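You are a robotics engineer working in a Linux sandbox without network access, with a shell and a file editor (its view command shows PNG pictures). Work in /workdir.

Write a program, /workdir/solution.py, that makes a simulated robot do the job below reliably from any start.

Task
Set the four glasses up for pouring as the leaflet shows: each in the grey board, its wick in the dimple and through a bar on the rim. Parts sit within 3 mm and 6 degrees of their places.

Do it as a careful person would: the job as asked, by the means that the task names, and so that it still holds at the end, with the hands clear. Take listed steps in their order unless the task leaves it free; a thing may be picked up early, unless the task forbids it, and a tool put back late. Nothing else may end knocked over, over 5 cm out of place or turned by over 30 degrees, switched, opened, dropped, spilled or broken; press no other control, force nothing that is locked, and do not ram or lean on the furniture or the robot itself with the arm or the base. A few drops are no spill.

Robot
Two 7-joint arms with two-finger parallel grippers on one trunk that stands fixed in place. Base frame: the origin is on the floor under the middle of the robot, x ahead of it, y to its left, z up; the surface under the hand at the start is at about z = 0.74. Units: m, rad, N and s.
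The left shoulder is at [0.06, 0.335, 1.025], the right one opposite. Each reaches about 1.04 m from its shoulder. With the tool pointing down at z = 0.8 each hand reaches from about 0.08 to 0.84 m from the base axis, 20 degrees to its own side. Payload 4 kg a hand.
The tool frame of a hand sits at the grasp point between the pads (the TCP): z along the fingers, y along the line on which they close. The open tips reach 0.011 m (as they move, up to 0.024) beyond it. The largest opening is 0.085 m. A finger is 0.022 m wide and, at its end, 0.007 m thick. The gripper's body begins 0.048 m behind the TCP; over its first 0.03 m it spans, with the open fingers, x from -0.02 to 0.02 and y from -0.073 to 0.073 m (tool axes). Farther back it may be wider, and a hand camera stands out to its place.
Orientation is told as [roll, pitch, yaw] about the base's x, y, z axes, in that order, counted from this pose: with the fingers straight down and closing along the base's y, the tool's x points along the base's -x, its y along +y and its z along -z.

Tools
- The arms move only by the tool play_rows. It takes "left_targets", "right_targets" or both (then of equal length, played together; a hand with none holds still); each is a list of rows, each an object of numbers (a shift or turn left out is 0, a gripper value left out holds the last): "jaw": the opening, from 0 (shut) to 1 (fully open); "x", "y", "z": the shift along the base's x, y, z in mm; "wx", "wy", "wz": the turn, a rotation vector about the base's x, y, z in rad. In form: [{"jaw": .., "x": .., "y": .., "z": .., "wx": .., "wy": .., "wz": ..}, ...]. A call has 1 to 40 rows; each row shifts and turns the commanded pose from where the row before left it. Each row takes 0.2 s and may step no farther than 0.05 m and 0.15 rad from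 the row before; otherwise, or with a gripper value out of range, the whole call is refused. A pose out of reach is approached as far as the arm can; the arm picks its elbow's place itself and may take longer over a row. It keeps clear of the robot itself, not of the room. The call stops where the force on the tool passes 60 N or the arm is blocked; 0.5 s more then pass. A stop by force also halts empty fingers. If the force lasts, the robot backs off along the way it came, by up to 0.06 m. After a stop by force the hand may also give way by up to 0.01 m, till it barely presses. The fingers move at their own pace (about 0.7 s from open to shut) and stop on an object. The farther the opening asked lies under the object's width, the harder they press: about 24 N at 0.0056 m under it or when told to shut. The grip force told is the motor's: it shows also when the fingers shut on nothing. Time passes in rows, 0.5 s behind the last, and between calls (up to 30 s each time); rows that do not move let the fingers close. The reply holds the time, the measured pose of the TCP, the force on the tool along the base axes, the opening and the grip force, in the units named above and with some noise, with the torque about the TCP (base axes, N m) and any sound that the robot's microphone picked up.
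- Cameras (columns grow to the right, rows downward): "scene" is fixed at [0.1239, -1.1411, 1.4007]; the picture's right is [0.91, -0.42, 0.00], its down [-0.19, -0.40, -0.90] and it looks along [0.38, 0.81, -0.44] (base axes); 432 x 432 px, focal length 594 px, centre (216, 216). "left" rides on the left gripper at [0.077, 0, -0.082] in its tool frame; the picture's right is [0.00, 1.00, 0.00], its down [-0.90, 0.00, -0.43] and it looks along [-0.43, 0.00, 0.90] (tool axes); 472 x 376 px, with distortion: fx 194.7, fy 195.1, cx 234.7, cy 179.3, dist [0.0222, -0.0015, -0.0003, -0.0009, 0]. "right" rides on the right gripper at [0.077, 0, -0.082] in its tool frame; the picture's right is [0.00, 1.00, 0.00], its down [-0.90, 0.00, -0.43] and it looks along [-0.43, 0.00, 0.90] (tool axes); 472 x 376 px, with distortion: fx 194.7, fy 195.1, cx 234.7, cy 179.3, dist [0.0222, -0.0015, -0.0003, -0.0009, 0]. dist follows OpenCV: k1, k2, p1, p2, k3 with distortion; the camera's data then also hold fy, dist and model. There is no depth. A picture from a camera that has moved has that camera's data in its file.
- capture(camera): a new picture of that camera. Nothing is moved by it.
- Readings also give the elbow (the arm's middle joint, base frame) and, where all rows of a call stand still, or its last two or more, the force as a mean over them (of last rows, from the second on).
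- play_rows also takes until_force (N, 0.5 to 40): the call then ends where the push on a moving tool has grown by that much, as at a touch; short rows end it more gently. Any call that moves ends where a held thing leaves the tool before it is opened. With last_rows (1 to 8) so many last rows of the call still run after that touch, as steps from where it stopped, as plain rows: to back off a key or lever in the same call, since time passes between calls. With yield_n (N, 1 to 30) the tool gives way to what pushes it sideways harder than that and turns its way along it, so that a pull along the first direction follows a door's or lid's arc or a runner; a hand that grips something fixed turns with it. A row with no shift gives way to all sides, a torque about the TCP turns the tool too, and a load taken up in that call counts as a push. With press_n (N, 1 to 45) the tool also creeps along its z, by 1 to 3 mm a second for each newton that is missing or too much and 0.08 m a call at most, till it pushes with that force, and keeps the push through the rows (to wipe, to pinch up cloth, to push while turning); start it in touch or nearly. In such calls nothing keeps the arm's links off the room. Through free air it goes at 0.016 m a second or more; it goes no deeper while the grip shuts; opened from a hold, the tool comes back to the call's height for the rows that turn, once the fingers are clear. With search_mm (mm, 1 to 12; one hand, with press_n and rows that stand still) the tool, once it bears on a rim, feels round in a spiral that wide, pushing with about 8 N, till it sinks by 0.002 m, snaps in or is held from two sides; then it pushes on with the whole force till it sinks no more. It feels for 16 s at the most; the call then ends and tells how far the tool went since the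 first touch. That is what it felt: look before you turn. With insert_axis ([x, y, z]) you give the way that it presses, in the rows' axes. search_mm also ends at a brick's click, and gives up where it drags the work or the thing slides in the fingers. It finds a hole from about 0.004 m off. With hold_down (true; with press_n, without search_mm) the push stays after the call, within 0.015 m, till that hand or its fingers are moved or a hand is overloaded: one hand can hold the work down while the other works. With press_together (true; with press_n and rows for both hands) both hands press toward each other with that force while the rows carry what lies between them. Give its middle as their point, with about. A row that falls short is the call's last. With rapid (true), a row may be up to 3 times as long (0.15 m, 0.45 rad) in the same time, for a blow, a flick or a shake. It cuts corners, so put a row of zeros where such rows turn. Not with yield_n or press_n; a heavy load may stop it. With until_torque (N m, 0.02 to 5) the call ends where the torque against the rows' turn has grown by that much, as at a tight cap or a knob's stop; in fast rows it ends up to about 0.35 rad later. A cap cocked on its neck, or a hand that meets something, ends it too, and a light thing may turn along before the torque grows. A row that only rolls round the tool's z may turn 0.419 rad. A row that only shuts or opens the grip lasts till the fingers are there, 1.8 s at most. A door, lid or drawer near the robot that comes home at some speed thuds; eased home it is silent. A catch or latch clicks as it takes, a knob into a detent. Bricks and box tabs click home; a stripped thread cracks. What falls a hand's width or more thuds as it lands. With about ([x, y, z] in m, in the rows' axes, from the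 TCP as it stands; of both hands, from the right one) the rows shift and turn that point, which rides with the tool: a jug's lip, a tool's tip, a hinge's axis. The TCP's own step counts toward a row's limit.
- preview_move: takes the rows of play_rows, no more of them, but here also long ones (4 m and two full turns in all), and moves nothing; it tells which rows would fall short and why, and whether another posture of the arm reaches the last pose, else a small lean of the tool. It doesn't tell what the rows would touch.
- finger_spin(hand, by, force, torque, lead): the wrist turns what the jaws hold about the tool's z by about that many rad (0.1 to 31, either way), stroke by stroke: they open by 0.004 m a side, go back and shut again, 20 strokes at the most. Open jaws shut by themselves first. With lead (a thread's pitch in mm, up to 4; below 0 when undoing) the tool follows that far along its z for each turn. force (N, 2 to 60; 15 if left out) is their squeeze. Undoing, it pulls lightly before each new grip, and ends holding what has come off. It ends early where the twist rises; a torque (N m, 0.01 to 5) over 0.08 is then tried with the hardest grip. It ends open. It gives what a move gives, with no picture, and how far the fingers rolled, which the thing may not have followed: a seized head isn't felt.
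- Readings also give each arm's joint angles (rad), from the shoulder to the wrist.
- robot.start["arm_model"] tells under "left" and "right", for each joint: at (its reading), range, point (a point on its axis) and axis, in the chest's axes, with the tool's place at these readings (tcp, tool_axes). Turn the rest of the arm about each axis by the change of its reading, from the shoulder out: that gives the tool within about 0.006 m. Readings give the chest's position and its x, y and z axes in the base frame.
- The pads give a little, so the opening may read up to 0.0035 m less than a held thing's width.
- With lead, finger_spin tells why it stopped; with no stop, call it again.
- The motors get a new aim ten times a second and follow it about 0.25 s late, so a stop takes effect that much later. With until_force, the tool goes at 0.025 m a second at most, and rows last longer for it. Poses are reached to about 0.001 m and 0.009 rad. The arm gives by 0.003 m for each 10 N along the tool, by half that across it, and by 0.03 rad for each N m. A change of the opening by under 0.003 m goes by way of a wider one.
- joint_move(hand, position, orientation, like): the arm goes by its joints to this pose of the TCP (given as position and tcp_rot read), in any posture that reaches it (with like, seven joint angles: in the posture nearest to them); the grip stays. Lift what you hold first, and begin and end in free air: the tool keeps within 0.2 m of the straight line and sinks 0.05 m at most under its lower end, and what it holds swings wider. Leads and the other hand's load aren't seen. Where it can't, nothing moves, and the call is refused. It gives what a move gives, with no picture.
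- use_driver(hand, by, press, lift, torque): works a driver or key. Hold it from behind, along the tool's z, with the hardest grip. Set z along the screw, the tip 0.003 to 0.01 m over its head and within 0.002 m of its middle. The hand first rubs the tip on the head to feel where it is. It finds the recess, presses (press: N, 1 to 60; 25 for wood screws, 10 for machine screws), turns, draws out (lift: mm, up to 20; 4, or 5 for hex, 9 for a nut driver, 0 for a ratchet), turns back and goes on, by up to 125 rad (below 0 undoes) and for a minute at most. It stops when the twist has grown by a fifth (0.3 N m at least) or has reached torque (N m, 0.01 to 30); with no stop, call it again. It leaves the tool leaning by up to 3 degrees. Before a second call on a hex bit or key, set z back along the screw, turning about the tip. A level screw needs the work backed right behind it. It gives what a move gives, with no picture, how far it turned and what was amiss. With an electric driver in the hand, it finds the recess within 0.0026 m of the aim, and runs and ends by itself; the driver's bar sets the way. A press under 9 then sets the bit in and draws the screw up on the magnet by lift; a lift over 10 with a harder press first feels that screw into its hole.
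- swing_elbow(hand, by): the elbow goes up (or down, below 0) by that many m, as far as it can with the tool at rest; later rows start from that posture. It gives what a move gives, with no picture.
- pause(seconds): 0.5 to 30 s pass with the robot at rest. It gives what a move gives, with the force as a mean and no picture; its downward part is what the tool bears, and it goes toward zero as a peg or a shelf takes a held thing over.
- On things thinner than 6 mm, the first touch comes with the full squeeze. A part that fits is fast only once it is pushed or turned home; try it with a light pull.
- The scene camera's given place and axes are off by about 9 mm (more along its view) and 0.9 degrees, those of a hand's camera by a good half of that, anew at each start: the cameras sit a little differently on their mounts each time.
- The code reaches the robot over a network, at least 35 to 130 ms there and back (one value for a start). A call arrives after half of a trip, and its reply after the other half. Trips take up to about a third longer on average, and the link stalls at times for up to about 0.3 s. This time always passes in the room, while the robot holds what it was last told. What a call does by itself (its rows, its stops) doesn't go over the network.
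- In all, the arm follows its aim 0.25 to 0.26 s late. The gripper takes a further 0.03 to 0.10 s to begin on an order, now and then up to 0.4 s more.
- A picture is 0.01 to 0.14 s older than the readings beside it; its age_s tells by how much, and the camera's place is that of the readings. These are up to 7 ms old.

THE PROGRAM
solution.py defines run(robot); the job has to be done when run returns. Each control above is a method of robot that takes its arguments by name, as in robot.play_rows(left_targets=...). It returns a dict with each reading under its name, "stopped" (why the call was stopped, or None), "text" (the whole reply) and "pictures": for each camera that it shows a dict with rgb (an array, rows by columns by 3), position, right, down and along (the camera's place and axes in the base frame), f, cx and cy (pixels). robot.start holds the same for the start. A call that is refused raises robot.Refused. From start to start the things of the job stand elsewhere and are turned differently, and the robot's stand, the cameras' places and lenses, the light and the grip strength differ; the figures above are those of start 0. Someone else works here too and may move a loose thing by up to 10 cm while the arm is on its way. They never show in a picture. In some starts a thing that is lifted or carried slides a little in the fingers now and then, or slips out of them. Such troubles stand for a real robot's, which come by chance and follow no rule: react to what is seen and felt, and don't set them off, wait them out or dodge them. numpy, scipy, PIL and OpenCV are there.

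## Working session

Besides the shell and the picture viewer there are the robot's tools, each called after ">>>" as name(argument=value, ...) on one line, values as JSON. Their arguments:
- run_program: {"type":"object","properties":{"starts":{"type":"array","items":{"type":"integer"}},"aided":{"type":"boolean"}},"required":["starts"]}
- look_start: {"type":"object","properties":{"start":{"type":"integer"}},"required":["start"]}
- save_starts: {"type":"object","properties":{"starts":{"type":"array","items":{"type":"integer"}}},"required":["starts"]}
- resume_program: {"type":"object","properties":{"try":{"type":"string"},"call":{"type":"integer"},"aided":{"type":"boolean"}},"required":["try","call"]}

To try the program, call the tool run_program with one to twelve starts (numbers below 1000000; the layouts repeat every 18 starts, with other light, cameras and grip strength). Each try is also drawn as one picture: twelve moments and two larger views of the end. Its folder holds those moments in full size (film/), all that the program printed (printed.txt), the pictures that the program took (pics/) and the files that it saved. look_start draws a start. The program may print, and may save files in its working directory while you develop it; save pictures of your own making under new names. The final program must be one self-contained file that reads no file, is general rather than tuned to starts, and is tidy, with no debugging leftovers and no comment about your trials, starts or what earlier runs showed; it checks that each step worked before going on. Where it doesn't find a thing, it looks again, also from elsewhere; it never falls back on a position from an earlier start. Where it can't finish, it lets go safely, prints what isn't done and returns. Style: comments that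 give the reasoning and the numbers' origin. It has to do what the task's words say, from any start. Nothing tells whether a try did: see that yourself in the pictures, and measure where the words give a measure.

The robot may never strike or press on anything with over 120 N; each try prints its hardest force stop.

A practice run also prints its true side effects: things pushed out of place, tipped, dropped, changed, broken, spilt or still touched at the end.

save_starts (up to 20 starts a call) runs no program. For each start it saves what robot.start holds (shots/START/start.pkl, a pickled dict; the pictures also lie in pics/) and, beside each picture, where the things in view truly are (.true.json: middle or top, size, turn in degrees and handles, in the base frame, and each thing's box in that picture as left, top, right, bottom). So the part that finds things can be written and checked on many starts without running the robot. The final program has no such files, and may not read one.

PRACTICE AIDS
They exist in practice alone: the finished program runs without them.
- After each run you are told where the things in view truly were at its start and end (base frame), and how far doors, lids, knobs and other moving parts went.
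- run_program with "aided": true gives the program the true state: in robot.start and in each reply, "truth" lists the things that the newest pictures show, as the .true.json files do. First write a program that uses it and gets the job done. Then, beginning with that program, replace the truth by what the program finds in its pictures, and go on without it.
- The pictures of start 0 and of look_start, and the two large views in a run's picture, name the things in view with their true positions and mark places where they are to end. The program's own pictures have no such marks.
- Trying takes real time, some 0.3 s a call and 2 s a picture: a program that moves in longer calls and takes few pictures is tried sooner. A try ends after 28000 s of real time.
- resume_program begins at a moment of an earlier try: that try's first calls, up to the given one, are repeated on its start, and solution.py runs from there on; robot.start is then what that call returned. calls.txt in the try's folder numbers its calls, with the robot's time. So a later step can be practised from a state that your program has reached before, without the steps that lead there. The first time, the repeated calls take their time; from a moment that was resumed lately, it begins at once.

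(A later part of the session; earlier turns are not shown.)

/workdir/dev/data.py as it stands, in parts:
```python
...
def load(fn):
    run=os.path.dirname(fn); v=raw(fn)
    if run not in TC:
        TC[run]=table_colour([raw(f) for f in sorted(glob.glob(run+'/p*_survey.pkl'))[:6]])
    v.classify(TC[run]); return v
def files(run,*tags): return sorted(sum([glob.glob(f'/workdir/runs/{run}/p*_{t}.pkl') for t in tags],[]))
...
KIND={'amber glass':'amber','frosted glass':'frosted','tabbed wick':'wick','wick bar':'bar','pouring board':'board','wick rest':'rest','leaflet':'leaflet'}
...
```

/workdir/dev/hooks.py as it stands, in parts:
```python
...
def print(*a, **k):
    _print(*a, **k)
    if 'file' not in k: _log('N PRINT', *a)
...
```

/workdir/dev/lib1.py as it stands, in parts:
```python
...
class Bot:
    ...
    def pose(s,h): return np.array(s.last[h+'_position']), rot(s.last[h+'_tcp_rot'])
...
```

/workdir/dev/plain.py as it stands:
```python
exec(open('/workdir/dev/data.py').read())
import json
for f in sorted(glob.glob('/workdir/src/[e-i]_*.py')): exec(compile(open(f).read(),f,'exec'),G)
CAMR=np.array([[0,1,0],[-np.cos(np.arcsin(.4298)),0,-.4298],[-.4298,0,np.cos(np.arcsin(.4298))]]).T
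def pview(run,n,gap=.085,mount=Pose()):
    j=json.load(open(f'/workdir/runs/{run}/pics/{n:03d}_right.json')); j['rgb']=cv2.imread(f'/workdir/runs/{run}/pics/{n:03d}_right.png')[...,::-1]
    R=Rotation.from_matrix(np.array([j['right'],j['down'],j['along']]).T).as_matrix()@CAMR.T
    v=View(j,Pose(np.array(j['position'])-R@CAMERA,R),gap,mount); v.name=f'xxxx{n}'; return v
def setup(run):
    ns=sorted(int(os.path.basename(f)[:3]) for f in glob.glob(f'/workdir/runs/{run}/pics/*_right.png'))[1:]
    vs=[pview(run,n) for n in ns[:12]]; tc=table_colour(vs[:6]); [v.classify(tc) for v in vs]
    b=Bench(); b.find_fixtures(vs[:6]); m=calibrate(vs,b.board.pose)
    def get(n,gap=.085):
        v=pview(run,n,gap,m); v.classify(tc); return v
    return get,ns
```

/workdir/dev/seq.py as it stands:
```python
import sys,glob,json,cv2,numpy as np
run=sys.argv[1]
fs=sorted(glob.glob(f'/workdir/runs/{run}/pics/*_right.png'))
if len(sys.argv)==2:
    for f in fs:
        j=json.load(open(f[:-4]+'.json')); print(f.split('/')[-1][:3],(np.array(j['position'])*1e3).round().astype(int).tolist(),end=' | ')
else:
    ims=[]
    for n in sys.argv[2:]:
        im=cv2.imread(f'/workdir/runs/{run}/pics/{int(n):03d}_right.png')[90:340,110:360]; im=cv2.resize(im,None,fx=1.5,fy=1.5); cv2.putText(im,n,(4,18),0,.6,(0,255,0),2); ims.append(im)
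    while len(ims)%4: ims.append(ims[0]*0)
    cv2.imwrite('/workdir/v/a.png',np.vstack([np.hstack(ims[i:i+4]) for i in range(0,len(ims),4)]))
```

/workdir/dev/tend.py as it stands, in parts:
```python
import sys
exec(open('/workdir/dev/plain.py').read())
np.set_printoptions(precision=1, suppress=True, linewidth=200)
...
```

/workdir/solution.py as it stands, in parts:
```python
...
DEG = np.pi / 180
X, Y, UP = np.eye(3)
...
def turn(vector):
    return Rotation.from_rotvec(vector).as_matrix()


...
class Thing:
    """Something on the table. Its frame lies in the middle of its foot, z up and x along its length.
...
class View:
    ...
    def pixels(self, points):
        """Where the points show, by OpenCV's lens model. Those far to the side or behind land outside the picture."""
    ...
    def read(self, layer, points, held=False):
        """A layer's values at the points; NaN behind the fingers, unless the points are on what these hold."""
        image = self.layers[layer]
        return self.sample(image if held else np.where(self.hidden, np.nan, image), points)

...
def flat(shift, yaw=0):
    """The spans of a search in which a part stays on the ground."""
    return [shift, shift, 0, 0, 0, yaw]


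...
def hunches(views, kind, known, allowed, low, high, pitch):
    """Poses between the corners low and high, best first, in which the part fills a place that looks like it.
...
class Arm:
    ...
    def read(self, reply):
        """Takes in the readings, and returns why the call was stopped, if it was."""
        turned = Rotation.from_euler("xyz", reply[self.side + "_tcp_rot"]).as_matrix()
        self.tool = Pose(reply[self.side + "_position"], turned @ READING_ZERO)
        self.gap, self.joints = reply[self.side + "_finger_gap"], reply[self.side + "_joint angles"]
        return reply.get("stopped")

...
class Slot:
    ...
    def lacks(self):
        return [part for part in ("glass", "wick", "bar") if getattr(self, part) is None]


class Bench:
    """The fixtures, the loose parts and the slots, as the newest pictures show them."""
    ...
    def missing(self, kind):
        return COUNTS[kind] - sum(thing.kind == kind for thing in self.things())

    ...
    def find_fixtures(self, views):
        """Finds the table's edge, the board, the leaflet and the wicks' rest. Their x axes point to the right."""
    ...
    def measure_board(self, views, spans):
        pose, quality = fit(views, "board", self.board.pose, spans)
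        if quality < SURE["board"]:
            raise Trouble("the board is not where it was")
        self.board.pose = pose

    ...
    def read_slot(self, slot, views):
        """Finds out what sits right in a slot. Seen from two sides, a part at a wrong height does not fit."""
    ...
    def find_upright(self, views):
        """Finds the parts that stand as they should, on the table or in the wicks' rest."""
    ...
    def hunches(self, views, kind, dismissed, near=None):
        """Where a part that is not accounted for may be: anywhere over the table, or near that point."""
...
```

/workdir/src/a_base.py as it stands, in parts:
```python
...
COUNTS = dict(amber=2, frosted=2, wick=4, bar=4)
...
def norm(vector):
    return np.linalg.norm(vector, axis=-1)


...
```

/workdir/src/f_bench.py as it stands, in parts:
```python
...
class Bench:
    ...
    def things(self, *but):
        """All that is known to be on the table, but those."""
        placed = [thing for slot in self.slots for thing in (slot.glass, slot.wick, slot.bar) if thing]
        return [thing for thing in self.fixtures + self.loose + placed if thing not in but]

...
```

```bash
cd /workdir && python3 dev/seq.py 038_start415 | tr '|' '\n' | awk '$1>=430' | tr '\n' '|'; echo; awk '{print $1,$2,$4}' runs/038_start415/calls.txt | sed -n 395,470p | tr '\n' '|'
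```

```text
 430 [476, -452, 932] | 434 [479, -453, 873] | 444 [477, -436, 1136] | 447 [477, -172, 1137] | 450 [478, 85, 1137] | 453 [696, 77, 1135] | 456 [698, -172, 1135] | 459 [697, -434, 1138] | 463 [582, -219, 992] | 466 [582, 20, 992] | 469 [582, -58, 992] | 472 [582, -300, 990] | 475 [580, -381, 992] | 478 [582, -140, 991] | 481 [580, -220, 992] | 485 [583, -457, 992] | 489 [498, -472, 1138] | 492 [498, -215, 1138] | 495 [497, 44, 1136] | 498 [718, 35, 1133] | 501 [716, -215, 1139] | 504 [718, -474, 1134] | 508 [581, -222, 993] | 511 [582, 19, 992] | 514 [582, -59, 989] | 517 [581, -301, 991] | 520 [581, -382, 992] | 523 [582, -140, 991] | 526 [582, -220, 992] | 529 [579, -460, 992] | 535 [510, -429, 1138] | 538 [512, -171, 1136] | 541 [510, 90, 1134] | 544 [731, 80, 1136] | 548 [733, -169, 1138] | 551 [727, -432, 1133] | 554 [582, -217, 993] | 557 [581, 22, 991] | 561 [580, -59, 992] | 564 [582, -297, 990] | 567 [582, -380, 992] | 570 [580, -138, 992] | 573 [581, -219, 991] | 576 [581, -459, 991] | 580 [471, -457, 1137] | 583 [470, -194, 1135] | 587 [470, 67, 1138] | 590 [694, 57, 1136] | 594 [688, -195, 1139] | 597 [694, -455, 1134] | 600 [582, -220, 992] | 603 [582, 21, 992] | 606 [581, -61, 991] | 609 [581, -301, 991] | 612 [580, -378, 993] | 616 [582, -141, 991] | 619 [580, -219, 990] | 622 [584, -460, 991] | 627 [515, -461, 1137] | 630 [516, -204, 1135] | 633 [516, 57, 1137] | 636 [737, 46, 1135] | 639 [738, -206, 1137] | 642 [735, -459, 1137] | 646 [582, -221, 992] | 649 [581, 19, 991] | 652 [582, -61, 991] | 655 [580, -297, 991] | 658 [580, -382, 992] | 661 [581, -138, 992] | 664 [581, -220, 991] | 667 [579, -460, 992] | 671 [490, -426, 1137] | 674 [489, -165, 1136] | 679 [490, 93, 1135] | 682 [708, 82, 1138] | 685 [710, -163, 1133] | 688 [710, -424, 1138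] | 691 [581, -222, 991] | 695 [582, 19, 991] | 698 [582, -59, 991] | 701 [581, -300, 992] | 704 [583, -379, 992] | 707 [580, -141, 991] | 710 [580, -219, 992] | 714 [581, -460, 991] | 717 [581, -460, 990] | 720 [581, -220, 992] | 723 [581, -137, 991] | 726 [582, -382, 990] | 729 [579, -300, 992] | 732 [580, -60, 992] | 735 [582, 23, 991] | 738 [584, -218, 990] |
395 616.8 pause|396 619.7 play_rows|397 621.7 play_rows|398 622.7 pause|399 622.8 capture|400 625.8 play_rows|401 626.9 pause|402 627.1 capture|403 629.3 play_rows|404 630.4 pause|405 630.4 capture|406 632.5 play_rows|407 633.5 pause|408 633.6 capture|409 635.8 play_rows|410 636.9 pause|411 637.0 capture|412 639.2 play_rows|413 640.3 pause|414 640.4 capture|415 649.8 play_rows|416 650.9 pause|417 651.0 capture|418 655.0 play_rows|419 656.1 pause|420 656.2 capture|421 659.3 play_rows|422 660.4 pause|423 660.4 capture|424 665.0 play_rows|425 666.1 pause|426 666.2 capture|427 668.5 play_rows|428 669.6 pause|429 669.6 capture|430 674.9 play_rows|431 676.0 pause|432 676.0 capture|433 678.4 play_rows|434 679.5 pause|435 679.5 capture|436 683.6 play_rows|437 684.6 pause|438 684.7 capture|439 692.0 play_rows|440 694.8 play_rows|441 695.9 pause|442 696.0 capture|443 698.4 play_rows|444 699.5 pause|445 699.6 capture|446 701.9 play_rows|447 703.0 pause|448 703.1 capture|449 705.2 play_rows|450 706.3 pause|451 706.3 capture|452 708.7 play_rows|453 709.8 pause|454 709.8 capture|455 712.1 play_rows|456 713.1 pause|457 713.2 capture|458 722.4 play_rows|459 723.5 pause|460 723.5 capture|461 728.0 play_rows|462 729.1 pause|463 729.1 capture|464 731.5 play_rows|465 732.5 pause|466 732.6 capture|467 737.8 play_rows|468 738.9 pause|469 739.0 capture|470 741.3 play_rows|
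```

View /workdir/runs/038_start415/film.png

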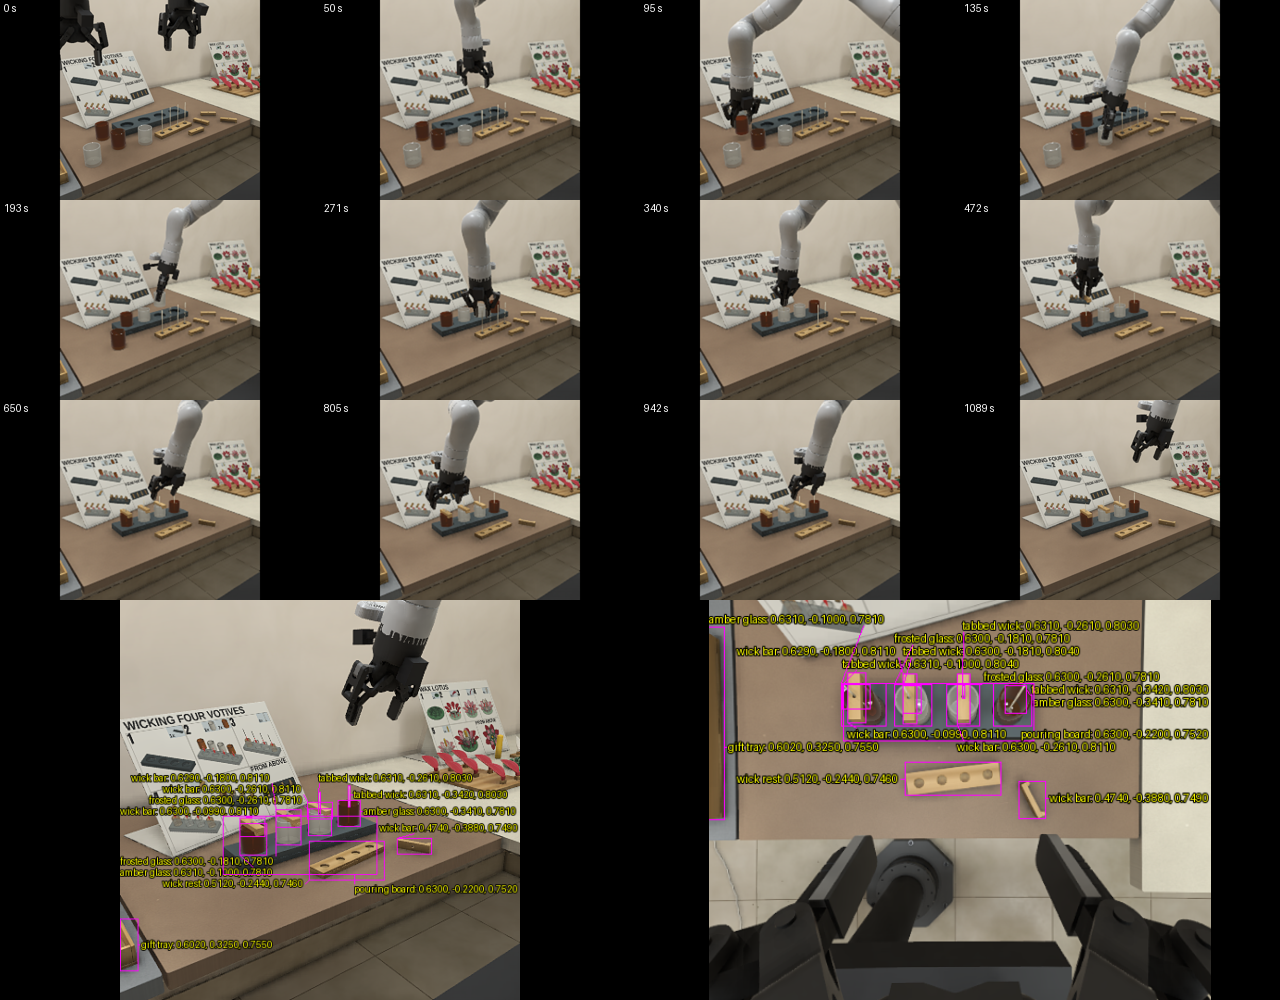

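```bash
cd /workdir && sed -n 508,576p solution.py && cat > dev/t415.py <<'EOF'
exec(open('/workdir/dev/plain.py').read())
np.set_printoptions(precision=2, suppress=True, linewidth=200)
get,ns=setup('038_start415')
for first in (444,489,535,580):
    i=ns.index(first); vs=[get(n) for n in ns[i:i+6]]
    b=Bench(); b.find_fixtures(vs); b.measure_board(vs,flat(.01,.04))
    for k,slot in enumerate(b.slots): b.read_slot(slot,[get(n) for n in ns[i+6+2*k:i+8+2*k]])
    b.find_upright(vs)
    print(first,[s.lacks() for s in b.slots],[(t.kind,t.pose.p*1e3,round(t.pose.yaw/DEG)) for t in b.loose+b.fixtures],'missing',b.missing('bar'))
    h=b.hunches(vs,'bar',[]); print('  hunches',len(h),[Thing('bar',p).middle*1e3 for p in h[:2]])
    if first==444:
        ims=[]
        for v in vs:
            c=v.pixels(np.array([.474,-.388,.749])).round().astype(int)
            pad=lambda a:np.pad(a,((60,60),(60,60),(0,0)))
            x,y=np.clip(c,-30,[500,400])+60
            cut=lambda a:cv2.resize(pad(a)[y-30:y+30,x-30:x+30],(240,240),interpolation=cv2.INTER_NEAREST)
            ims.append(np.vstack([cut(v.rgb[...,::-1].astype(np.uint8)),cut(np.dstack([v.layers['wood']*255,v.layers['wood']*255,np.maximum(v.layers['wood'],v.hidden*.5)*255]).astype(np.uint8))]))
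        cv2.imwrite('/workdir/v/a.png',np.hstack(ims))
EOF
python3 dev/t415.py
```

```text
CELL = 0.002
CELLS = grid(np.arange(0.30, 1.10, CELL), np.arange(-0.72, 0.38, CELL), [0])[:, :, 0]


def cell_of(points):
    index = np.round((points[..., :2] - CELLS[0, 0, :2]) / CELL).astype(np.int32)
    return np.clip(index, 0, np.array(CELLS.shape[:2], np.int32) - 1)


def mosaic(views, layer, height):
    """A layer seen from straight above, for things at that height. Steep views count most, as they shift least."""
    points = CELLS + UP * height
    total, weights = np.zeros((2, *points.shape[:2]))
    for view in views:
        values = view.read(layer, points)
        weight = ((view.camera.p[2] - height) / norm(points - view.camera.p)) ** 10 * np.isfinite(values)
        total += weight * np.nan_to_num(values)
        weights += weight
    return (total / (weights + 1e-9)).astype(np.float32)


def bare_table(views, combine=np.fmax):
    """Where any view sees the table top itself; with np.fmin, where all do that have the place in sight."""
    bare = combine.reduce([view.read("table", CELLS + UP * TABLE) for view in views])
    return cv2.medianBlur(np.nan_to_num(bare).astype(np.float32), 3)


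def outside(u, v, kind):
    """How far a point of the top view lies outside the thing's outline."""
    length, width, _ = SIZES[kind]
    return np.hypot(u, v) - width / 2 if kind in ORDER else np.maximum(abs(u) - length / 2, abs(v) - width / 2)


def table_top(views):
    """Each cell's distance from the table's edge, negative off the table."""
    patches, labels, stats, _ = cv2.connectedComponentsWithStats((bare_table(views) > 0.5).astype(np.uint8))
    largest = labels == 1 + stats[1:, cv2.CC_STAT_AREA].argmax() if patches > 1 else False
    # The floor is of nearly the same hue and may pass for the table in one view, but not in all.
    certain = (largest & (bare_table(views, np.fmin) > 0.5)).astype(np.uint8)
    shrink = 5      # cells; rids the patch of thin spurs
    cells = cv2.findNonZero(cv2.erode(certain, None, iterations=shrink))
    if cells is None:
        raise Trouble("the table does not show")
    top = cv2.fillConvexPoly(np.zeros(labels.shape, np.uint8), cv2.convexHull(cells), 1)
    return (ndimage.distance_transform_edt(top) - ndimage.distance_transform_edt(1 - top) + shrink) * CELL


def matches(image, allowed, kind, yaws, least):
    """Poses on the allowed cells, best first, where the image is high inside the thing's outline and low round it.

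    yaws are in degrees. A perfect match scores 1, and those under least are left out.
    """
    half = int((np.hypot(*SIZES[kind][:2]) / 2 + 0.016) / CELL)
    offsets, scores = grid(*[np.arange(-half, half + 1) * CELL] * 2), []
    for yaw in yaws:
        u, v = np.moveaxis(offsets @ turn(UP * yaw * DEG)[:2, :2], -1, 0)
        distance = outside(u, v, kind)
        counted = v < 0.04 - LEAFLET[1] / 2 if kind == "leaflet" else True      # it hides all that is behind its foot
        inner, band = (distance < -0.001) & counted, (distance > 0.003) & (distance < 0.014) & counted
        scores.append(cv2.filter2D(image, -1, inner / inner.sum() - band / band.sum(), borderType=cv2.BORDER_CONSTANT))
    score, which = np.max(scores, 0) * allowed, np.argmax(scores, 0)
    found = []
    while score.max() > least and len(found) < 8:       # twice as many as there are of any kind
        cell = np.unravel_index(score.argmax(), score.shape)
        found.append(Pose(CELLS[cell] + UP * TABLE, turn(UP * yaws[which[cell]] * DEG)))
        local = found[-1].inverse()(CELLS)
        score[outside(local[..., 0], local[..., 1], kind) < 0.4 * SIZES[kind][1]] = 0       # no room for another
    return found

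444 [[], [], [], ['bar']] [('board', array([ 630.61, -220.21,  740.  ]), -90), ('leaflet', array([ 884., -146.,  740.]), -74), ('rest', array([ 511.95, -243.74,  740.  ]), -83)] missing 1
  hunches 0 []
489 [[], [], [], ['bar']] [('board', array([ 630.57, -218.95,  740.  ]), -90), ('leaflet', array([ 884., -146.,  740.]), -74), ('rest', array([ 512.01, -243.95,  740.  ]), -83)] missing 1
  hunches 0 []
535 [[], [], [], ['bar']] [('board', array([ 630.62, -219.35,  740.  ]), -90), ('leaflet', array([ 884., -146.,  740.]), -74), ('rest', array([ 512.13, -243.83,  740.  ]), -83)] missing 1
  hunches 0 []
580 [[], [], [], ['bar']] [('board', array([ 630.77, -220.25,  740.  ]), -90), ('leaflet', array([ 884., -146.,  740.]), -74), ('rest', array([ 511.99, -243.7 ,  740.  ]), -83)] missing 1
  hunches 0 []
```

View /workdir/v/a.png

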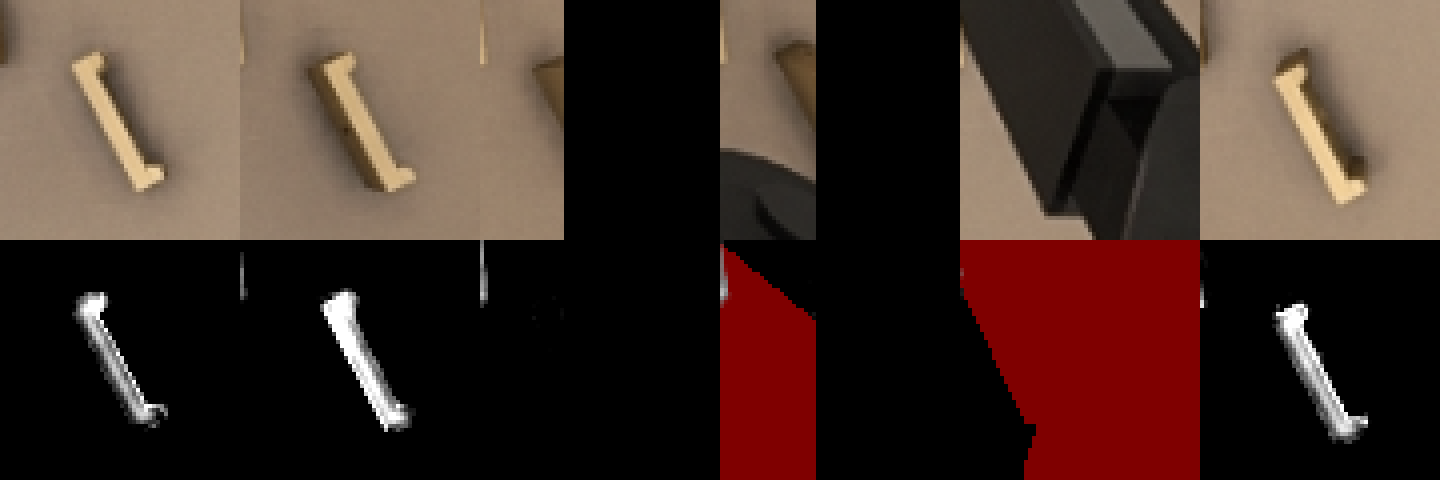

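```bash
cd /workdir && cat dev/data.py dev/tstray.py; cat dev/tb2.py | head -40; for d in runs/*; do n=$(ls $d/*find_strays*.pkl 2>/dev/null | wc -l); [ $n -gt 0 ] && echo -n "$(basename $d):$n "; done; df -h /workdir | tail -1
```

```text
import sys,glob,pickle,os
import numpy as np
G=globals()
for f in sorted(glob.glob('/workdir/src/[a-d]_*.py')): exec(compile(open(f).read(),f,'exec'),G)
np.set_printoptions(precision=2,suppress=True,linewidth=220)
MOUNTS={'007_start0':[5.19,-5.2,-2.95,15.26,3.21,5.43],'007_start11':[0.13,2.2,-5.4,-4.56,-7.45,0.1],'007_start13':[-0.7,2.41,-0.68,-3.85,10.99,4.59],'007_start15':[1.28,2.53,2.21,7.56,9.05,3.42],'007_start16':[2.74,-1.83,8.89,-6.95,4.68,-8.94],'007_start6':[4.27,4.,10.95,7.35,4.35,4.12],'006_start1':[-1.07,-4.57,-6.13,-7.19,-4.68,3.84]}
TC={}
def raw(fn):
    d=pickle.load(open(fn,'rb')); run=fn.split('/')[-2]; m=np.array(d.get('mount') if 'mount' in d else np.array(MOUNTS[run])*1e-3); side=list(d['pictures'])[0]
    tool=Pose(d[side+'_position'],Rotation.from_euler('xyz',d[side+'_tcp_rot']).as_matrix()@np.diag([-1.,1,-1]))
    v=View(d['pictures'][side],tool,d[side+'_finger_gap'],Pose(m[:3],turn(m[3:]))); v.truth=d.get('truth',[]); v.name=run+'/'+os.path.basename(fn)[:-4]; v.d=d; return v
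def load(fn):
    run=os.path.dirname(fn); v=raw(fn)
    if run not in TC:
        TC[run]=table_colour([raw(f) for f in sorted(glob.glob(run+'/p*_survey.pkl'))[:6]])
    v.classify(TC[run]); return v
def files(run,*tags): return sorted(sum([glob.glob(f'/workdir/runs/{run}/p*_{t}.pkl') for t in tags],[]))
def sheet(ims,cols,out='v/a.png',sc=1):
    ims=[np.clip(np.nan_to_num(i,nan=90),0,255).astype(np.uint8) for i in ims]; ims=[cv2.cvtColor(i,cv2.COLOR_GRAY2BGR) if i.ndim==2 else i for i in ims]
    H=max(i.shape[0] for i in ims)+2;W=max(i.shape[1] for i in ims)+2
    ims=[cv2.copyMakeBorder(i,0,H-i.shape[0],0,W-i.shape[1],0) for i in ims]
    while len(ims)%cols: ims.append(np.zeros_like(ims[0]))
    im=np.vstack([np.hstack(ims[i:i+cols]) for i in range(0,len(ims),cols)]); cv2.imwrite('/workdir/'+out,cv2.resize(im,None,fx=sc,fy=sc,interpolation=cv2.INTER_CUBIC if sc>1 else cv2.INTER_AREA))
def paint(v):
    l=v.layers; return sum(l[k][...,None]*np.array(c) for k,c in dict(table=(40,70,40),board=(255,60,0),wood=(0,230,230),amber=(0,0,255),frosted=(255,200,255)).items())

KIND={'amber glass':'amber','frosted glass':'frosted','tabbed wick':'wick','wick bar':'bar','pouring board':'board','wick rest':'rest','leaflet':'leaflet'}
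def tpose(t): return Pose([*t['centre'][:2],t['foot_top_z'][0]],turn(UP*t['yaw']*DEG))
def closest(v,kinds,to=None):
    to=v.tool([0,0,.03]) if to is None else to
    c=[t for t in v.truth if KIND.get(t['name']) in kinds]
    return min(c,key=lambda t:norm((t['centre']-to)*[1,1,.3])) if c else None
def draw(v,items=(),crop=(140,130,330,330),sc=3,mask=True,gain=1):
    x0,y0,x1,y1=crop; im=cv2.resize(np.clip(v.rgb[y0:y1,x0:x1,::-1]*gain,0,255),None,fx=sc,fy=sc,interpolation=cv2.INTER_CUBIC).clip(0,255).astype(np.uint8).copy()
    if mask:
        m=cv2.resize(v.hidden[y0:y1,x0:x1].astype(np.uint8),None,fx=sc,fy=sc,interpolation=cv2.INTER_NEAREST)
        cv2.drawContours(im,cv2.findContours(m,cv2.RETR_LIST,cv2.CHAIN_APPROX_NONE)[0],-1,(255,128,0),1)
    for P,col in items:
        for u in (v.pixels(np.asarray(P)).reshape(-1,2)-[x0,y0]+.5)*sc-.5: cv2.circle(im,tuple(int(round(a)) for a in u),1,col,-1)
    cv2.putText(im,v.name[4:],(3,12),0,.45,(0,255,0),1); return im
exec(open('dev/data.py').read())
for f in ('e_arm','f_bench','g_plan'): exec(compile(open(f'src/{f}.py').read(),f,'exec'),G)
import time
def bench_for(run,k):
    fs=files(run,'survey'); vs=[load(f) for f in fs[6*k:6*k+6]]
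    b=Bench(); b.find_fixtures(vs); b.measure_board(vs,.01)
    n=int(fs[6*k+5].split('/p')[-1][:3]); ins=[load(f) for f in files(run,'inspect') if n<int(f.split('/p')[-1][:3])<=n+8]
    for s,i in zip(b.slots,range(0,len(ins),2)): b.read_slot(s,ins[i:i+2])
    b.find_upright(vs); return b,vs,ins
if __name__=='__main__':
  for run,k in (('015_start12',1),('014_start10',2),('014_start12',27)):
    b,vs,ins=bench_for(run,k); print(run,{k:b.missing(k) for k in COUNTS})
    for kind in COUNTS:
        t0=time.time(); h=b.hunches(vs,kind,[]); s=''
        if h:
            m=Thing(kind,h[0]).middle; vs[0].truth=sum([v.truth for v in vs],[]); t=closest(vs[0],(kind,),m); s=f"{m*1e3} tilt {h[0].tilt/DEG:.0f} err {(m-t['centre'])*1e3} ttilt {t['tilt']}"
        print('  ',kind,len(h),s,f'{time.time()-t0:.1f}s')
exec(open('/workdir/dev/plain.py').read())
rows=[]
for run in sorted(os.listdir('/workdir/runs')):
    if run<'024' or len(files(run,'survey'))<6: continue
    H=[f for f in files(run,'look_at_load') if .045<raw(f).d['right_finger_gap']<.052]
    if not H or not raw(H[0]).truth: continue
    m=raw(H[0]); mount=m.nominal.inverse()@m.camera
    vs=[load(f) for f in files(run,'survey')[:6]]; [v.remount(mount) for v in vs]
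    b=Bench(); b.find_fixtures(vs); b.measure_board(vs); P0=b.board.pose; cum=P0
    for f in H:
        v=load(f); tb=closest(v,['board']); t=closest(v,['amber','frosted']); T=tpose(tb); l=T.inverse()(np.array(t['centre']))
        if abs(l[1])>.006 or abs(l[0])>.13: continue
        al=[min(SOCKETS,key=lambda s:abs(s-l[0])),0,0]
        g=Grasp([0,0,.039],[0,0,.008],0,round(angles(v.tool.R)[1]/DEG/5)*5,.05,.075); e=v.tool@g.tool.inverse()
        p,q=fit([v],KIND[t['name']],e.shifted(-UP*.012),[.008,.001,.018,0,0,0],held=True); eg=(p(UP*.029)-t['centre'])[:2]
        cum=fit([v],'board',cum,flat(.001))[0]
        c=[P0,fit([v],'board',P0,flat(.001))[0],fit([v],'board',P0,flat(.002))[0],cum]
        rows.append([(P(al)-T(al))[:2]-eg for P in c]+[(P(al)-T(al))[:2] for P in c])
rows=np.array(rows)*1e3; print(len(rows))
for i,n in enumerate(['survey','1mm','2mm','cum 1mm']*2): print(n,'rel' if i<4 else 'abs','mean',rows[:,i].mean(0),'sd',rows[:,i].std(0),'r50,90,100',np.percentile(norm(rows[:,i]),[50,90,100]))
016_start12:8 017_start0:20 017_start1:44 017_start2:80 017_start3:56 019_start7:8 020_start11:16 020_start13:4 020_start9:8 021_start14:16 021_start16:16 024_start5:4 025_start1:16 025_start2:40 025_start21:36 026_start1:16 027_start1:8 028_start19:44 028_start20:12 028_start22:12 037_start302:4 /dev/vda        252G  8.7G   73G  11% /
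```

```bash
cd /workdir && cat > dev/t415b.py <<'EOF'
exec(open('/workdir/dev/plain.py').read())
np.set_printoptions(precision=2, suppress=True, linewidth=220)
get,ns=setup('038_start415')
for n in (444,447,459,485):
    v=get(n); print(n)
    d=turn(UP*27*DEG)@Y
    pts=np.array([.474,-.388,.758])+np.outer(np.arange(-.016,.026,.002),d)
    for k in ('light','red','blue','wood','table'): print('  %6s'%k,v.read(k,pts))
EOF
python3 dev/t415b.py; sed -n 244,266p solution.py
```

```text
444
   light [-0.06 -0.11 -0.16 -0.25 -0.4  -0.54 -0.59 -0.21  0.25  0.41  0.41  0.37  0.15 -0.14 -0.18 -0.12 -0.09 -0.06 -0.05 -0.05 -0.03]
     red [-0.01 -0.01 -0.01 -0.01 -0.    0.01  0.03  0.02 -0.02 -0.02 -0.02 -0.02 -0.01 -0.01 -0.02 -0.02 -0.02 -0.02 -0.02 -0.01 -0.01]
    blue [ 0.02  0.03  0.03  0.03  0.02 -0.01 -0.12 -0.14 -0.09 -0.1  -0.1  -0.08 -0.06 -0.04  0.02  0.05  0.05  0.05  0.05  0.04  0.04]
    wood [0.   0.   0.   0.   0.   0.   0.   0.74 0.59 0.65 0.7  0.4  0.19 0.11 0.   0.   0.   0.   0.   0.   0.  ]
   table [1.   1.   1.   1.   1.   1.   0.21 0.   0.34 0.25 0.19 0.59 0.89 0.94 1.   1.   1.   1.   1.   1.   1.  ]
447
   light [-0.05 -0.07 -0.08 -0.1  -0.11 -0.13 -0.16 -0.06  0.2   0.33  0.34  0.31  0.03 -0.5  -0.83 -0.85 -0.72 -0.56 -0.44 -0.35 -0.29]
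     red [ 0.    0.   -0.   -0.01 -0.01 -0.01 -0.    0.   -0.01 -0.01 -0.01 -0.01  0.02  0.09  0.12  0.1   0.05  0.01 -0.01 -0.02 -0.01]
    blue [ 0.01  0.01  0.01  0.02  0.02  0.01 -0.02 -0.07 -0.09 -0.11 -0.12 -0.11 -0.16 -0.29 -0.35 -0.27 -0.14 -0.03  0.02  0.04  0.04]
    wood [0.   0.   0.   0.   0.   0.   0.   0.39 0.53 0.81 1.   0.87 0.8  0.26 0.   0.   0.   0.   0.   0.   0.  ]
   table [1.   1.   1.   1.   1.   1.   1.   0.62 0.44 0.12 0.   0.04 0.03 0.   0.   0.   0.24 1.   1.   1.   1.  ]
459
   light [-0.19 -0.28 -0.37 -0.47 -0.57 -0.64 -0.54 -0.05  0.37  0.47  0.46  0.39  0.19 -0.01 -0.02  0.01  0.03  0.04  0.04  0.06  0.07]
     red [-0.01 -0.01 -0.01  0.01  0.04  0.08  0.08  0.03 -0.02 -0.02 -0.02 -0.02 -0.01 -0.   -0.01 -0.01 -0.01 -0.01 -0.01 -0.01 -0.01]
    blue [ 0.01  0.01  0.   -0.02 -0.09 -0.23 -0.32 -0.2  -0.1  -0.1  -0.1  -0.08 -0.07 -0.04  0.01  0.02  0.02  0.01  0.01  0.01  0.01]
    wood [0.   0.   0.   0.   0.   0.   0.04 0.71 0.72 0.71 0.73 0.49 0.31 0.05 0.   0.   0.   0.   0.   0.   0.  ]
   table [1.   1.   1.   1.   0.24 0.   0.   0.   0.17 0.16 0.13 0.46 0.74 1.   1.   1.   1.   1.   1.   1.   1.  ]
485
   light [-0.42 -0.57 -0.68 -0.79 -0.86 -1.05 -1.01 -0.14  0.35  0.36  0.35  0.32 -0.04 -0.14 -0.1  -0.07 -0.05 -0.04 -0.03 -0.03 -0.02]
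     red [ 0.    0.02  0.02  0.04  0.07  0.12  0.16  0.04 -0.01 -0.   -0.   -0.02 -0.   -0.   -0.   -0.01 -0.01 -0.01 -0.01 -0.   -0.  ]
    blue [-0.   -0.   -0.03 -0.12 -0.26 -0.39 -0.53 -0.2  -0.11 -0.13 -0.13 -0.09 -0.06  0.03  0.04  0.03  0.02  0.02  0.02  0.02  0.02]
    wood [0.   0.   0.   0.   0.   0.   0.   0.71 0.85 1.   1.   0.63 0.16 0.   0.   0.   0.   0.   0.   0.   0.  ]
   table [1.   1.   1.   0.03 0.   0.   0.   0.01 0.05 0.   0.   0.3  0.86 1.   1.   1.   1.   1.   1.   1.   1.  ]
        """
        relative = (self.rgb + 2) / (table + 2)         # the 2 tames the grain in dark pixels
        r, g, b = np.moveaxis(relative, -1, 0)
        smooth = np.log(cv2.GaussianBlur(relative.astype(np.float32), (0, 0), 0.6))
        light, red, blue = smooth[..., 1], smooth[..., 0] - smooth[..., 1], smooth[..., 2] - smooth[..., 1]
        cold = blue - red
        wood = ramp(blue, -0.05, -0.12) * ramp(red, 0.18, 0.11) * ramp(light, -0.45, -0.15)
        # Edges are measured in linear mixes of the channels, where blur does not shift them.
        # Both mixes are 0 on the board, whether it is lit or in shadow.
        warm, yellow = r - 0.63 * b, g - 0.8 * b
        # A stem stands out by about 0.2 in blue against table and amber, and by 0.07 in yellow against frosted glass.
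        thin = np.minimum(np.maximum(thin_lines(b) / 0.2, thin_lines(yellow) / 0.07), 1.5)
        background = (cv2.medianBlur(self.rgb.astype(np.uint8), 25) + 2.0) / (table + 2)
        self.layers = dict(
            table=ramp(np.hypot(red, blue), 0.11, 0.06),
            board=ramp(cold, 0.31, 0.40) * ramp(light, 0.12, 0),
            amber=ramp(red, 0.07, 0.17) * ramp(light, -0.1, -0.35),
            frosted=ramp(cold, 0.07, 0.15) * ramp(light, -0.28, -0.12) * ramp(cold, 0.42, 0.36),
            stem=cv2.dilate(ramp(thin, 0.3, 0.7) * (1 - wood), disc(1)),
            speck=np.minimum(norm(smooth - np.log(background)), 0.6),       # anything small that differs
            wood=wood, light=light, red=red, blue=blue, b=b, warm=warm, yellow=yellow, thin=thin)
```

```bash
cd /workdir && cat > dev/mkcases.py <<'EOF'
# cache the bench state of every survey that has a missing part, with the true strays
exec(open('/workdir/dev/plain.py').read())
os.makedirs('/workdir/cases',exist_ok=True)
num=lambda f:int(f.split('/p')[-1][:3])
for run in sys.argv[1:]:
    fs=files(run,'survey'); seen=[]
    for k in range(len(fs)//6):
        g=fs[6*k:6*k+6]; n=num(g[-1])
        if num(g[0])!=n-5: break
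        ins=[f for f in files(run,'inspect') if n<num(f)<=n+8]
        if len(ins)<8: continue
        vs=[load(f) for f in g]
        if not vs[0].truth: continue
        truth={(t['name'],tuple(t['centre'])):t for v in vs for t in v.truth if KIND.get(t['name']) in COUNTS}
        key=sorted((a,tuple(np.round(c,2))) for a,c in truth)
        if seen.count(key)>=2: continue
        seen.append(key)
        try:
            b=Bench(); b.find_fixtures(vs); b.measure_board(vs,flat(.01,.04))
            for s,i in zip(b.slots,range(0,8,2)): b.read_slot(s,[load(f) for f in ins[i:i+2]])
            b.find_upright(vs)
        except Trouble as e: print(run,k,e); continue
        strays=[t for t in truth.values() if not any(th.kind==KIND[t['name']] and norm(th.middle-t['centre'])<.008 for th in b.things())]
        miss={kk:b.missing(kk) for kk in COUNTS if b.missing(kk)}
        if not miss: continue
        pickle.dump(dict(files=g,things=[(t.kind,t.pose.p,t.pose.R) for t in b.things()],inland=b.inland,strays=strays,miss=miss),open(f'/workdir/cases/{run}_{k}.pkl','wb'))
        print(run,k,miss,[(KIND[t['name']],t['centre'],t['tilt']) for t in strays],flush=True)
EOF
(python3 dev/mkcases.py 016_start12 017_start0 017_start1 017_start2 017_start3 019_start7 020_start11 020_start13 020_start9 > v/e1.txt 2>&1 &
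python3 dev/mkcases.py 021_start14 021_start16 024_start5 025_start1 025_start2 025_start21 026_start1 027_start1 028_start19 028_start20 028_start22 029_start22 029_start33 029_start35 030_start40 030_start53 030_start58 > v/e2.txt 2>&1; wait); cat v/e1.txt v/e2.txt | cut -c1-260
```

```text
016_start12 1 {'wick': 1} [('wick', [0.59, -0.33, 0.744], 94)]
017_start0 4 {'wick': 1} [('wick', [0.617, -0.091, 0.787], 0)]
017_start0 5 {'wick': 2} [('wick', [0.617, -0.091, 0.787], 0), ('wick', [0.65, -0.162, 0.787], 0)]
017_start0 6 {'wick': 2} [('wick', [0.617, -0.091, 0.787], 0), ('wick', [0.65, -0.162, 0.787], 0)]
017_start0 7 {'wick': 1} [('wick', [0.654, -0.115, 0.757], 109)]
017_start0 8 {'wick': 1} [('wick', [0.654, -0.115, 0.757], 109)]
017_start0 9 {'wick': 1} [('wick', [0.654, -0.115, 0.757], 109)]
017_start1 4 {'wick': 1} [('wick', [0.527, -0.143, 0.744], 94)]
017_start1 5 {'wick': 1} [('wick', [0.527, -0.143, 0.744], 94)]
017_start1 8 {'wick': 1} [('wick', [0.539, -0.094, 0.787], 0)]
017_start1 9 {'wick': 1} [('wick', [0.539, -0.214, 0.787], 0)]
017_start1 10 {'wick': 2} [('wick', [0.539, -0.214, 0.787], 0), ('wick', [0.673, -0.236, 0.767], 97)]
017_start1 11 {'wick': 2} [('wick', [0.73, -0.288, 0.787], 0), ('wick', [0.673, -0.236, 0.767], 97)]
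017_start1 12 {'wick': 1} [('wick', [0.673, -0.236, 0.767], 97)]
017_start1 13 {'wick': 1} [('wick', [0.673, -0.236, 0.767], 97)]
017_start2 4 {'wick': 1} [('wick', [0.651, -0.159, 0.769], 95)]
017_start2 5 {'wick': 2} [('wick', [0.651, -0.159, 0.769], 95), ('wick', [0.618, -0.187, 0.801], 32)]
017_start2 6 {'wick': 3} [('wick', [0.651, -0.159, 0.769], 95), ('wick', [0.616, -0.189, 0.801], 29), ('wick', [0.539, -0.17, 0.787], 0)]
017_start2 7 {'wick': 3} [('wick', [0.651, -0.159, 0.769], 95), ('wick', [0.616, -0.189, 0.801], 29), ('wick', [0.59, -0.178, 0.785], 30)]
017_start2 8 {'wick': 3} [('wick', [0.651, -0.159, 0.769], 95), ('wick', [0.614, -0.183, 0.801], 29), ('wick', [0.506, -0.295, 0.787], 0)]
017_start2 9 {'wick': 3} [('wick', [0.651, -0.159, 0.769], 95), ('wick', [0.614, -0.183, 0.801], 29), ('wick', [0.506, -0.295, 0.787], 0)]
017_start2 11 {'wick': 3} [('wick', [0.651, -0.159, 0.769], 95), ('wick', [0.613, -0.183, 0.802], 27), ('wick', [0.54, -0.169, 0.787], 0)]
017_start2 12 {'wick': 3} [('wick', [0.651, -0.159, 0.769], 95), ('wick', [0.612, -0.183, 0.803], 23), ('wick', [0.54, -0.168, 0.787], 0)]
017_start3 4 {'wick': 1} [('wick', [0.663, -0.102, 0.802], 24)]
017_start3 5 {'amber': 2, 'frosted': 2, 'wick': 1, 'bar': 1} [('amber', [0.678, -0.124, 0.788], 72), ('wick', [0.664, -0.154, 0.779], 78), ('frosted', [0.679, -0.263, 0.781], 0), ('frosted', [0.678, -0.185, 0.781], 0), ('bar', [0.699, -0.464, 0.747], 0), ('amb
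017_start3 7 {'amber': 2, 'frosted': 2, 'wick': 1, 'bar': 1} [('amber', [0.7, -0.121, 0.797], 69), ('wick', [0.678, -0.147, 0.796], 72), ('frosted', [0.679, -0.263, 0.781], 0), ('frosted', [0.678, -0.185, 0.781], 0), ('bar', [0.699, -0.464, 0.747], 0), ('amber
017_start3 8 {'amber': 1, 'wick': 1, 'bar': 1} [('amber', [0.673, -0.116, 0.787], 74), ('wick', [0.659, -0.145, 0.775], 81), ('frosted', [0.678, -0.185, 0.781], 0), ('bar', [0.699, -0.464, 0.747], 0), ('amber', [0.68, -0.343, 0.781], 0)]
017_start3 9 {'amber': 1, 'wick': 1, 'bar': 1} [('amber', [0.673, -0.116, 0.787], 74), ('wick', [0.659, -0.145, 0.775], 81), ('frosted', [0.678, -0.185, 0.781], 0), ('bar', [0.699, -0.464, 0.747], 0), ('amber', [0.68, -0.343, 0.781], 0)]
020_start11 1 {'amber': 1, 'frosted': 1} [('amber', [0.757, -0.298, 0.794], 0), ('frosted', [0.76, -0.189, 0.794], 0)]
020_start11 2 {'amber': 1} [('amber', [0.757, -0.298, 0.794], 0)]
020_start11 3 {'amber': 1} [('amber', [0.757, -0.298, 0.794], 0)]
020_start13 1 {'amber': 1} [('amber', [0.663, -0.407, 0.765], 90)]
020_start9 1 {'amber': 1, 'frosted': 1} [('frosted', [0.59, -0.285, 0.794], 0), ('amber', [0.629, -0.102, 0.788], 27)]
021_start14 1 {'amber': 1, 'frosted': 2} [('amber', [0.47, -0.38, 0.765], 90), ('frosted', [0.641, 0.075, 0.765], 90), ('frosted', [0.611, -0.477, 0.765], 90)]
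021_start14 2 {'frosted': 1} [('frosted', [0.519, 0.066, 0.765], 90)]
021_start16 1 {'amber': 1, 'frosted': 2} [('frosted', [0.515, -0.434, 0.765], 90), ('frosted', [0.563, 0.005, 0.764], 90), ('amber', [0.565, -0.119, 0.765], 90)]
021_start16 2 {'frosted': 2} [('frosted', [0.515, -0.434, 0.765], 90), ('frosted', [0.515, 0.096, 0.769], 180)]
025_start1 3 {'wick': 1} [('wick', [0.528, -0.141, 0.744], 94)]
025_start1 4 {'wick': 1} [('wick', [0.67, -0.377, 0.779], 45)]
025_start1 5 {'wick': 2} [('wick', [0.731, -0.383, 0.787], 0), ('wick', [0.542, -0.239, 0.787], 0)]
025_start1 6 {'bar': 1} [('bar', [0.602, -0.141, 0.769], 8)]
025_start1 7 {'bar': 1} [('bar', [0.517, -0.266, 0.76], 0)]
025_start1 8 {'bar': 1} [('bar', [0.517, -0.266, 0.76], 0)]
025_start1 9 {'bar': 1} [('bar', [0.517, -0.266, 0.76], 0)]
025_start2 1 {'wick': 1} [('wick', [0.527, -0.141, 0.751], 85)]
025_start2 2 {'wick': 2} [('wick', [0.466, -0.36, 0.752], 103), ('wick', [0.595, -0.224, 0.776], 51)]
025_start2 3 {'wick': 2} [('wick', [0.453, -0.338, 0.744], 94), ('wick', [0.595, -0.224, 0.776], 51)]
025_start2 4 {'bar': 1} [('bar', [0.523, -0.194, 0.756], 165)]
025_start2 5 {'bar': 1} [('bar', [0.523, -0.194, 0.756], 165)]
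025_start2 6 {'bar': 1} [('bar', [0.523, -0.194, 0.756], 165)]
025_start2 7 {'bar': 1} [('bar', [0.523, -0.194, 0.756], 165)]
025_start21 2 {'wick': 1} [('wick', [0.578, -0.166, 0.744], 94)]
025_start21 3 {'wick': 1} [('wick', [0.678, -0.243, 0.803], 21)]
025_start21 4 {'wick': 1} [('wick', [0.678, -0.243, 0.803], 21)]
025_start21 11 {'bar': 1} [('bar', [0.641, -0.148, 0.774], 90)]
026_start1 1 {'wick': 1} [('wick', [0.528, -0.141, 0.744], 94)]
026_start1 2 {'wick': 1} [('wick', [0.528, -0.141, 0.744], 94)]
027_start1 1 {'wick': 1} [('wick', [0.492, -0.072, 0.744], 94)]
028_start19 1 {'wick': 1} [('wick', [0.588, -0.121, 0.812], 0)]
028_start19 2 {'wick': 1} [('wick', [0.588, -0.271, 0.767], 96)]
028_start19 3 {'wick': 1} [('wick', [0.588, -0.271, 0.767], 96)]
028_start19 4 {'wick': 1} [('wick', [0.588, -0.271, 0.767], 96)]
028_start19 9 {'wick': 1} [('bar', [0.57, -0.141, 0.761], 24), ('wick', [0.588, -0.271, 0.767], 96)]
028_start19 10 {'wick': 1, 'bar': 1} [('bar', [0.57, -0.141, 0.761], 24), ('wick', [0.586, -0.276, 0.767], 97), ('bar', [0.615, -0.219, 0.772], 0)]
028_start20 2 {'wick': 1} [('wick', [0.612, -0.103, 0.803], 23)]
028_start20 3 {'wick': 1} [('wick', [0.528, -0.131, 0.751], 86)]
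028_start20 5 {'bar': 1} [('bar', [0.509, -0.277, 0.747], 180)]
028_start22 7 {'wick': 1} [('wick', [0.475, -0.131, 0.756], 89)]
028_start22 8 {'wick': 2} [('wick', [0.492, -0.311, 0.787], 0), ('wick', [0.572, -0.168, 0.762], 71)]
028_start22 9 {'wick': 1} [('wick', [0.513, 0.023, 0.787], 0)]
028_start22 10 {'wick': 1, 'bar': 1} [('wick', [0.513, 0.023, 0.787], 0), ('bar', [0.669, -0.32, 0.766], 0)]
```

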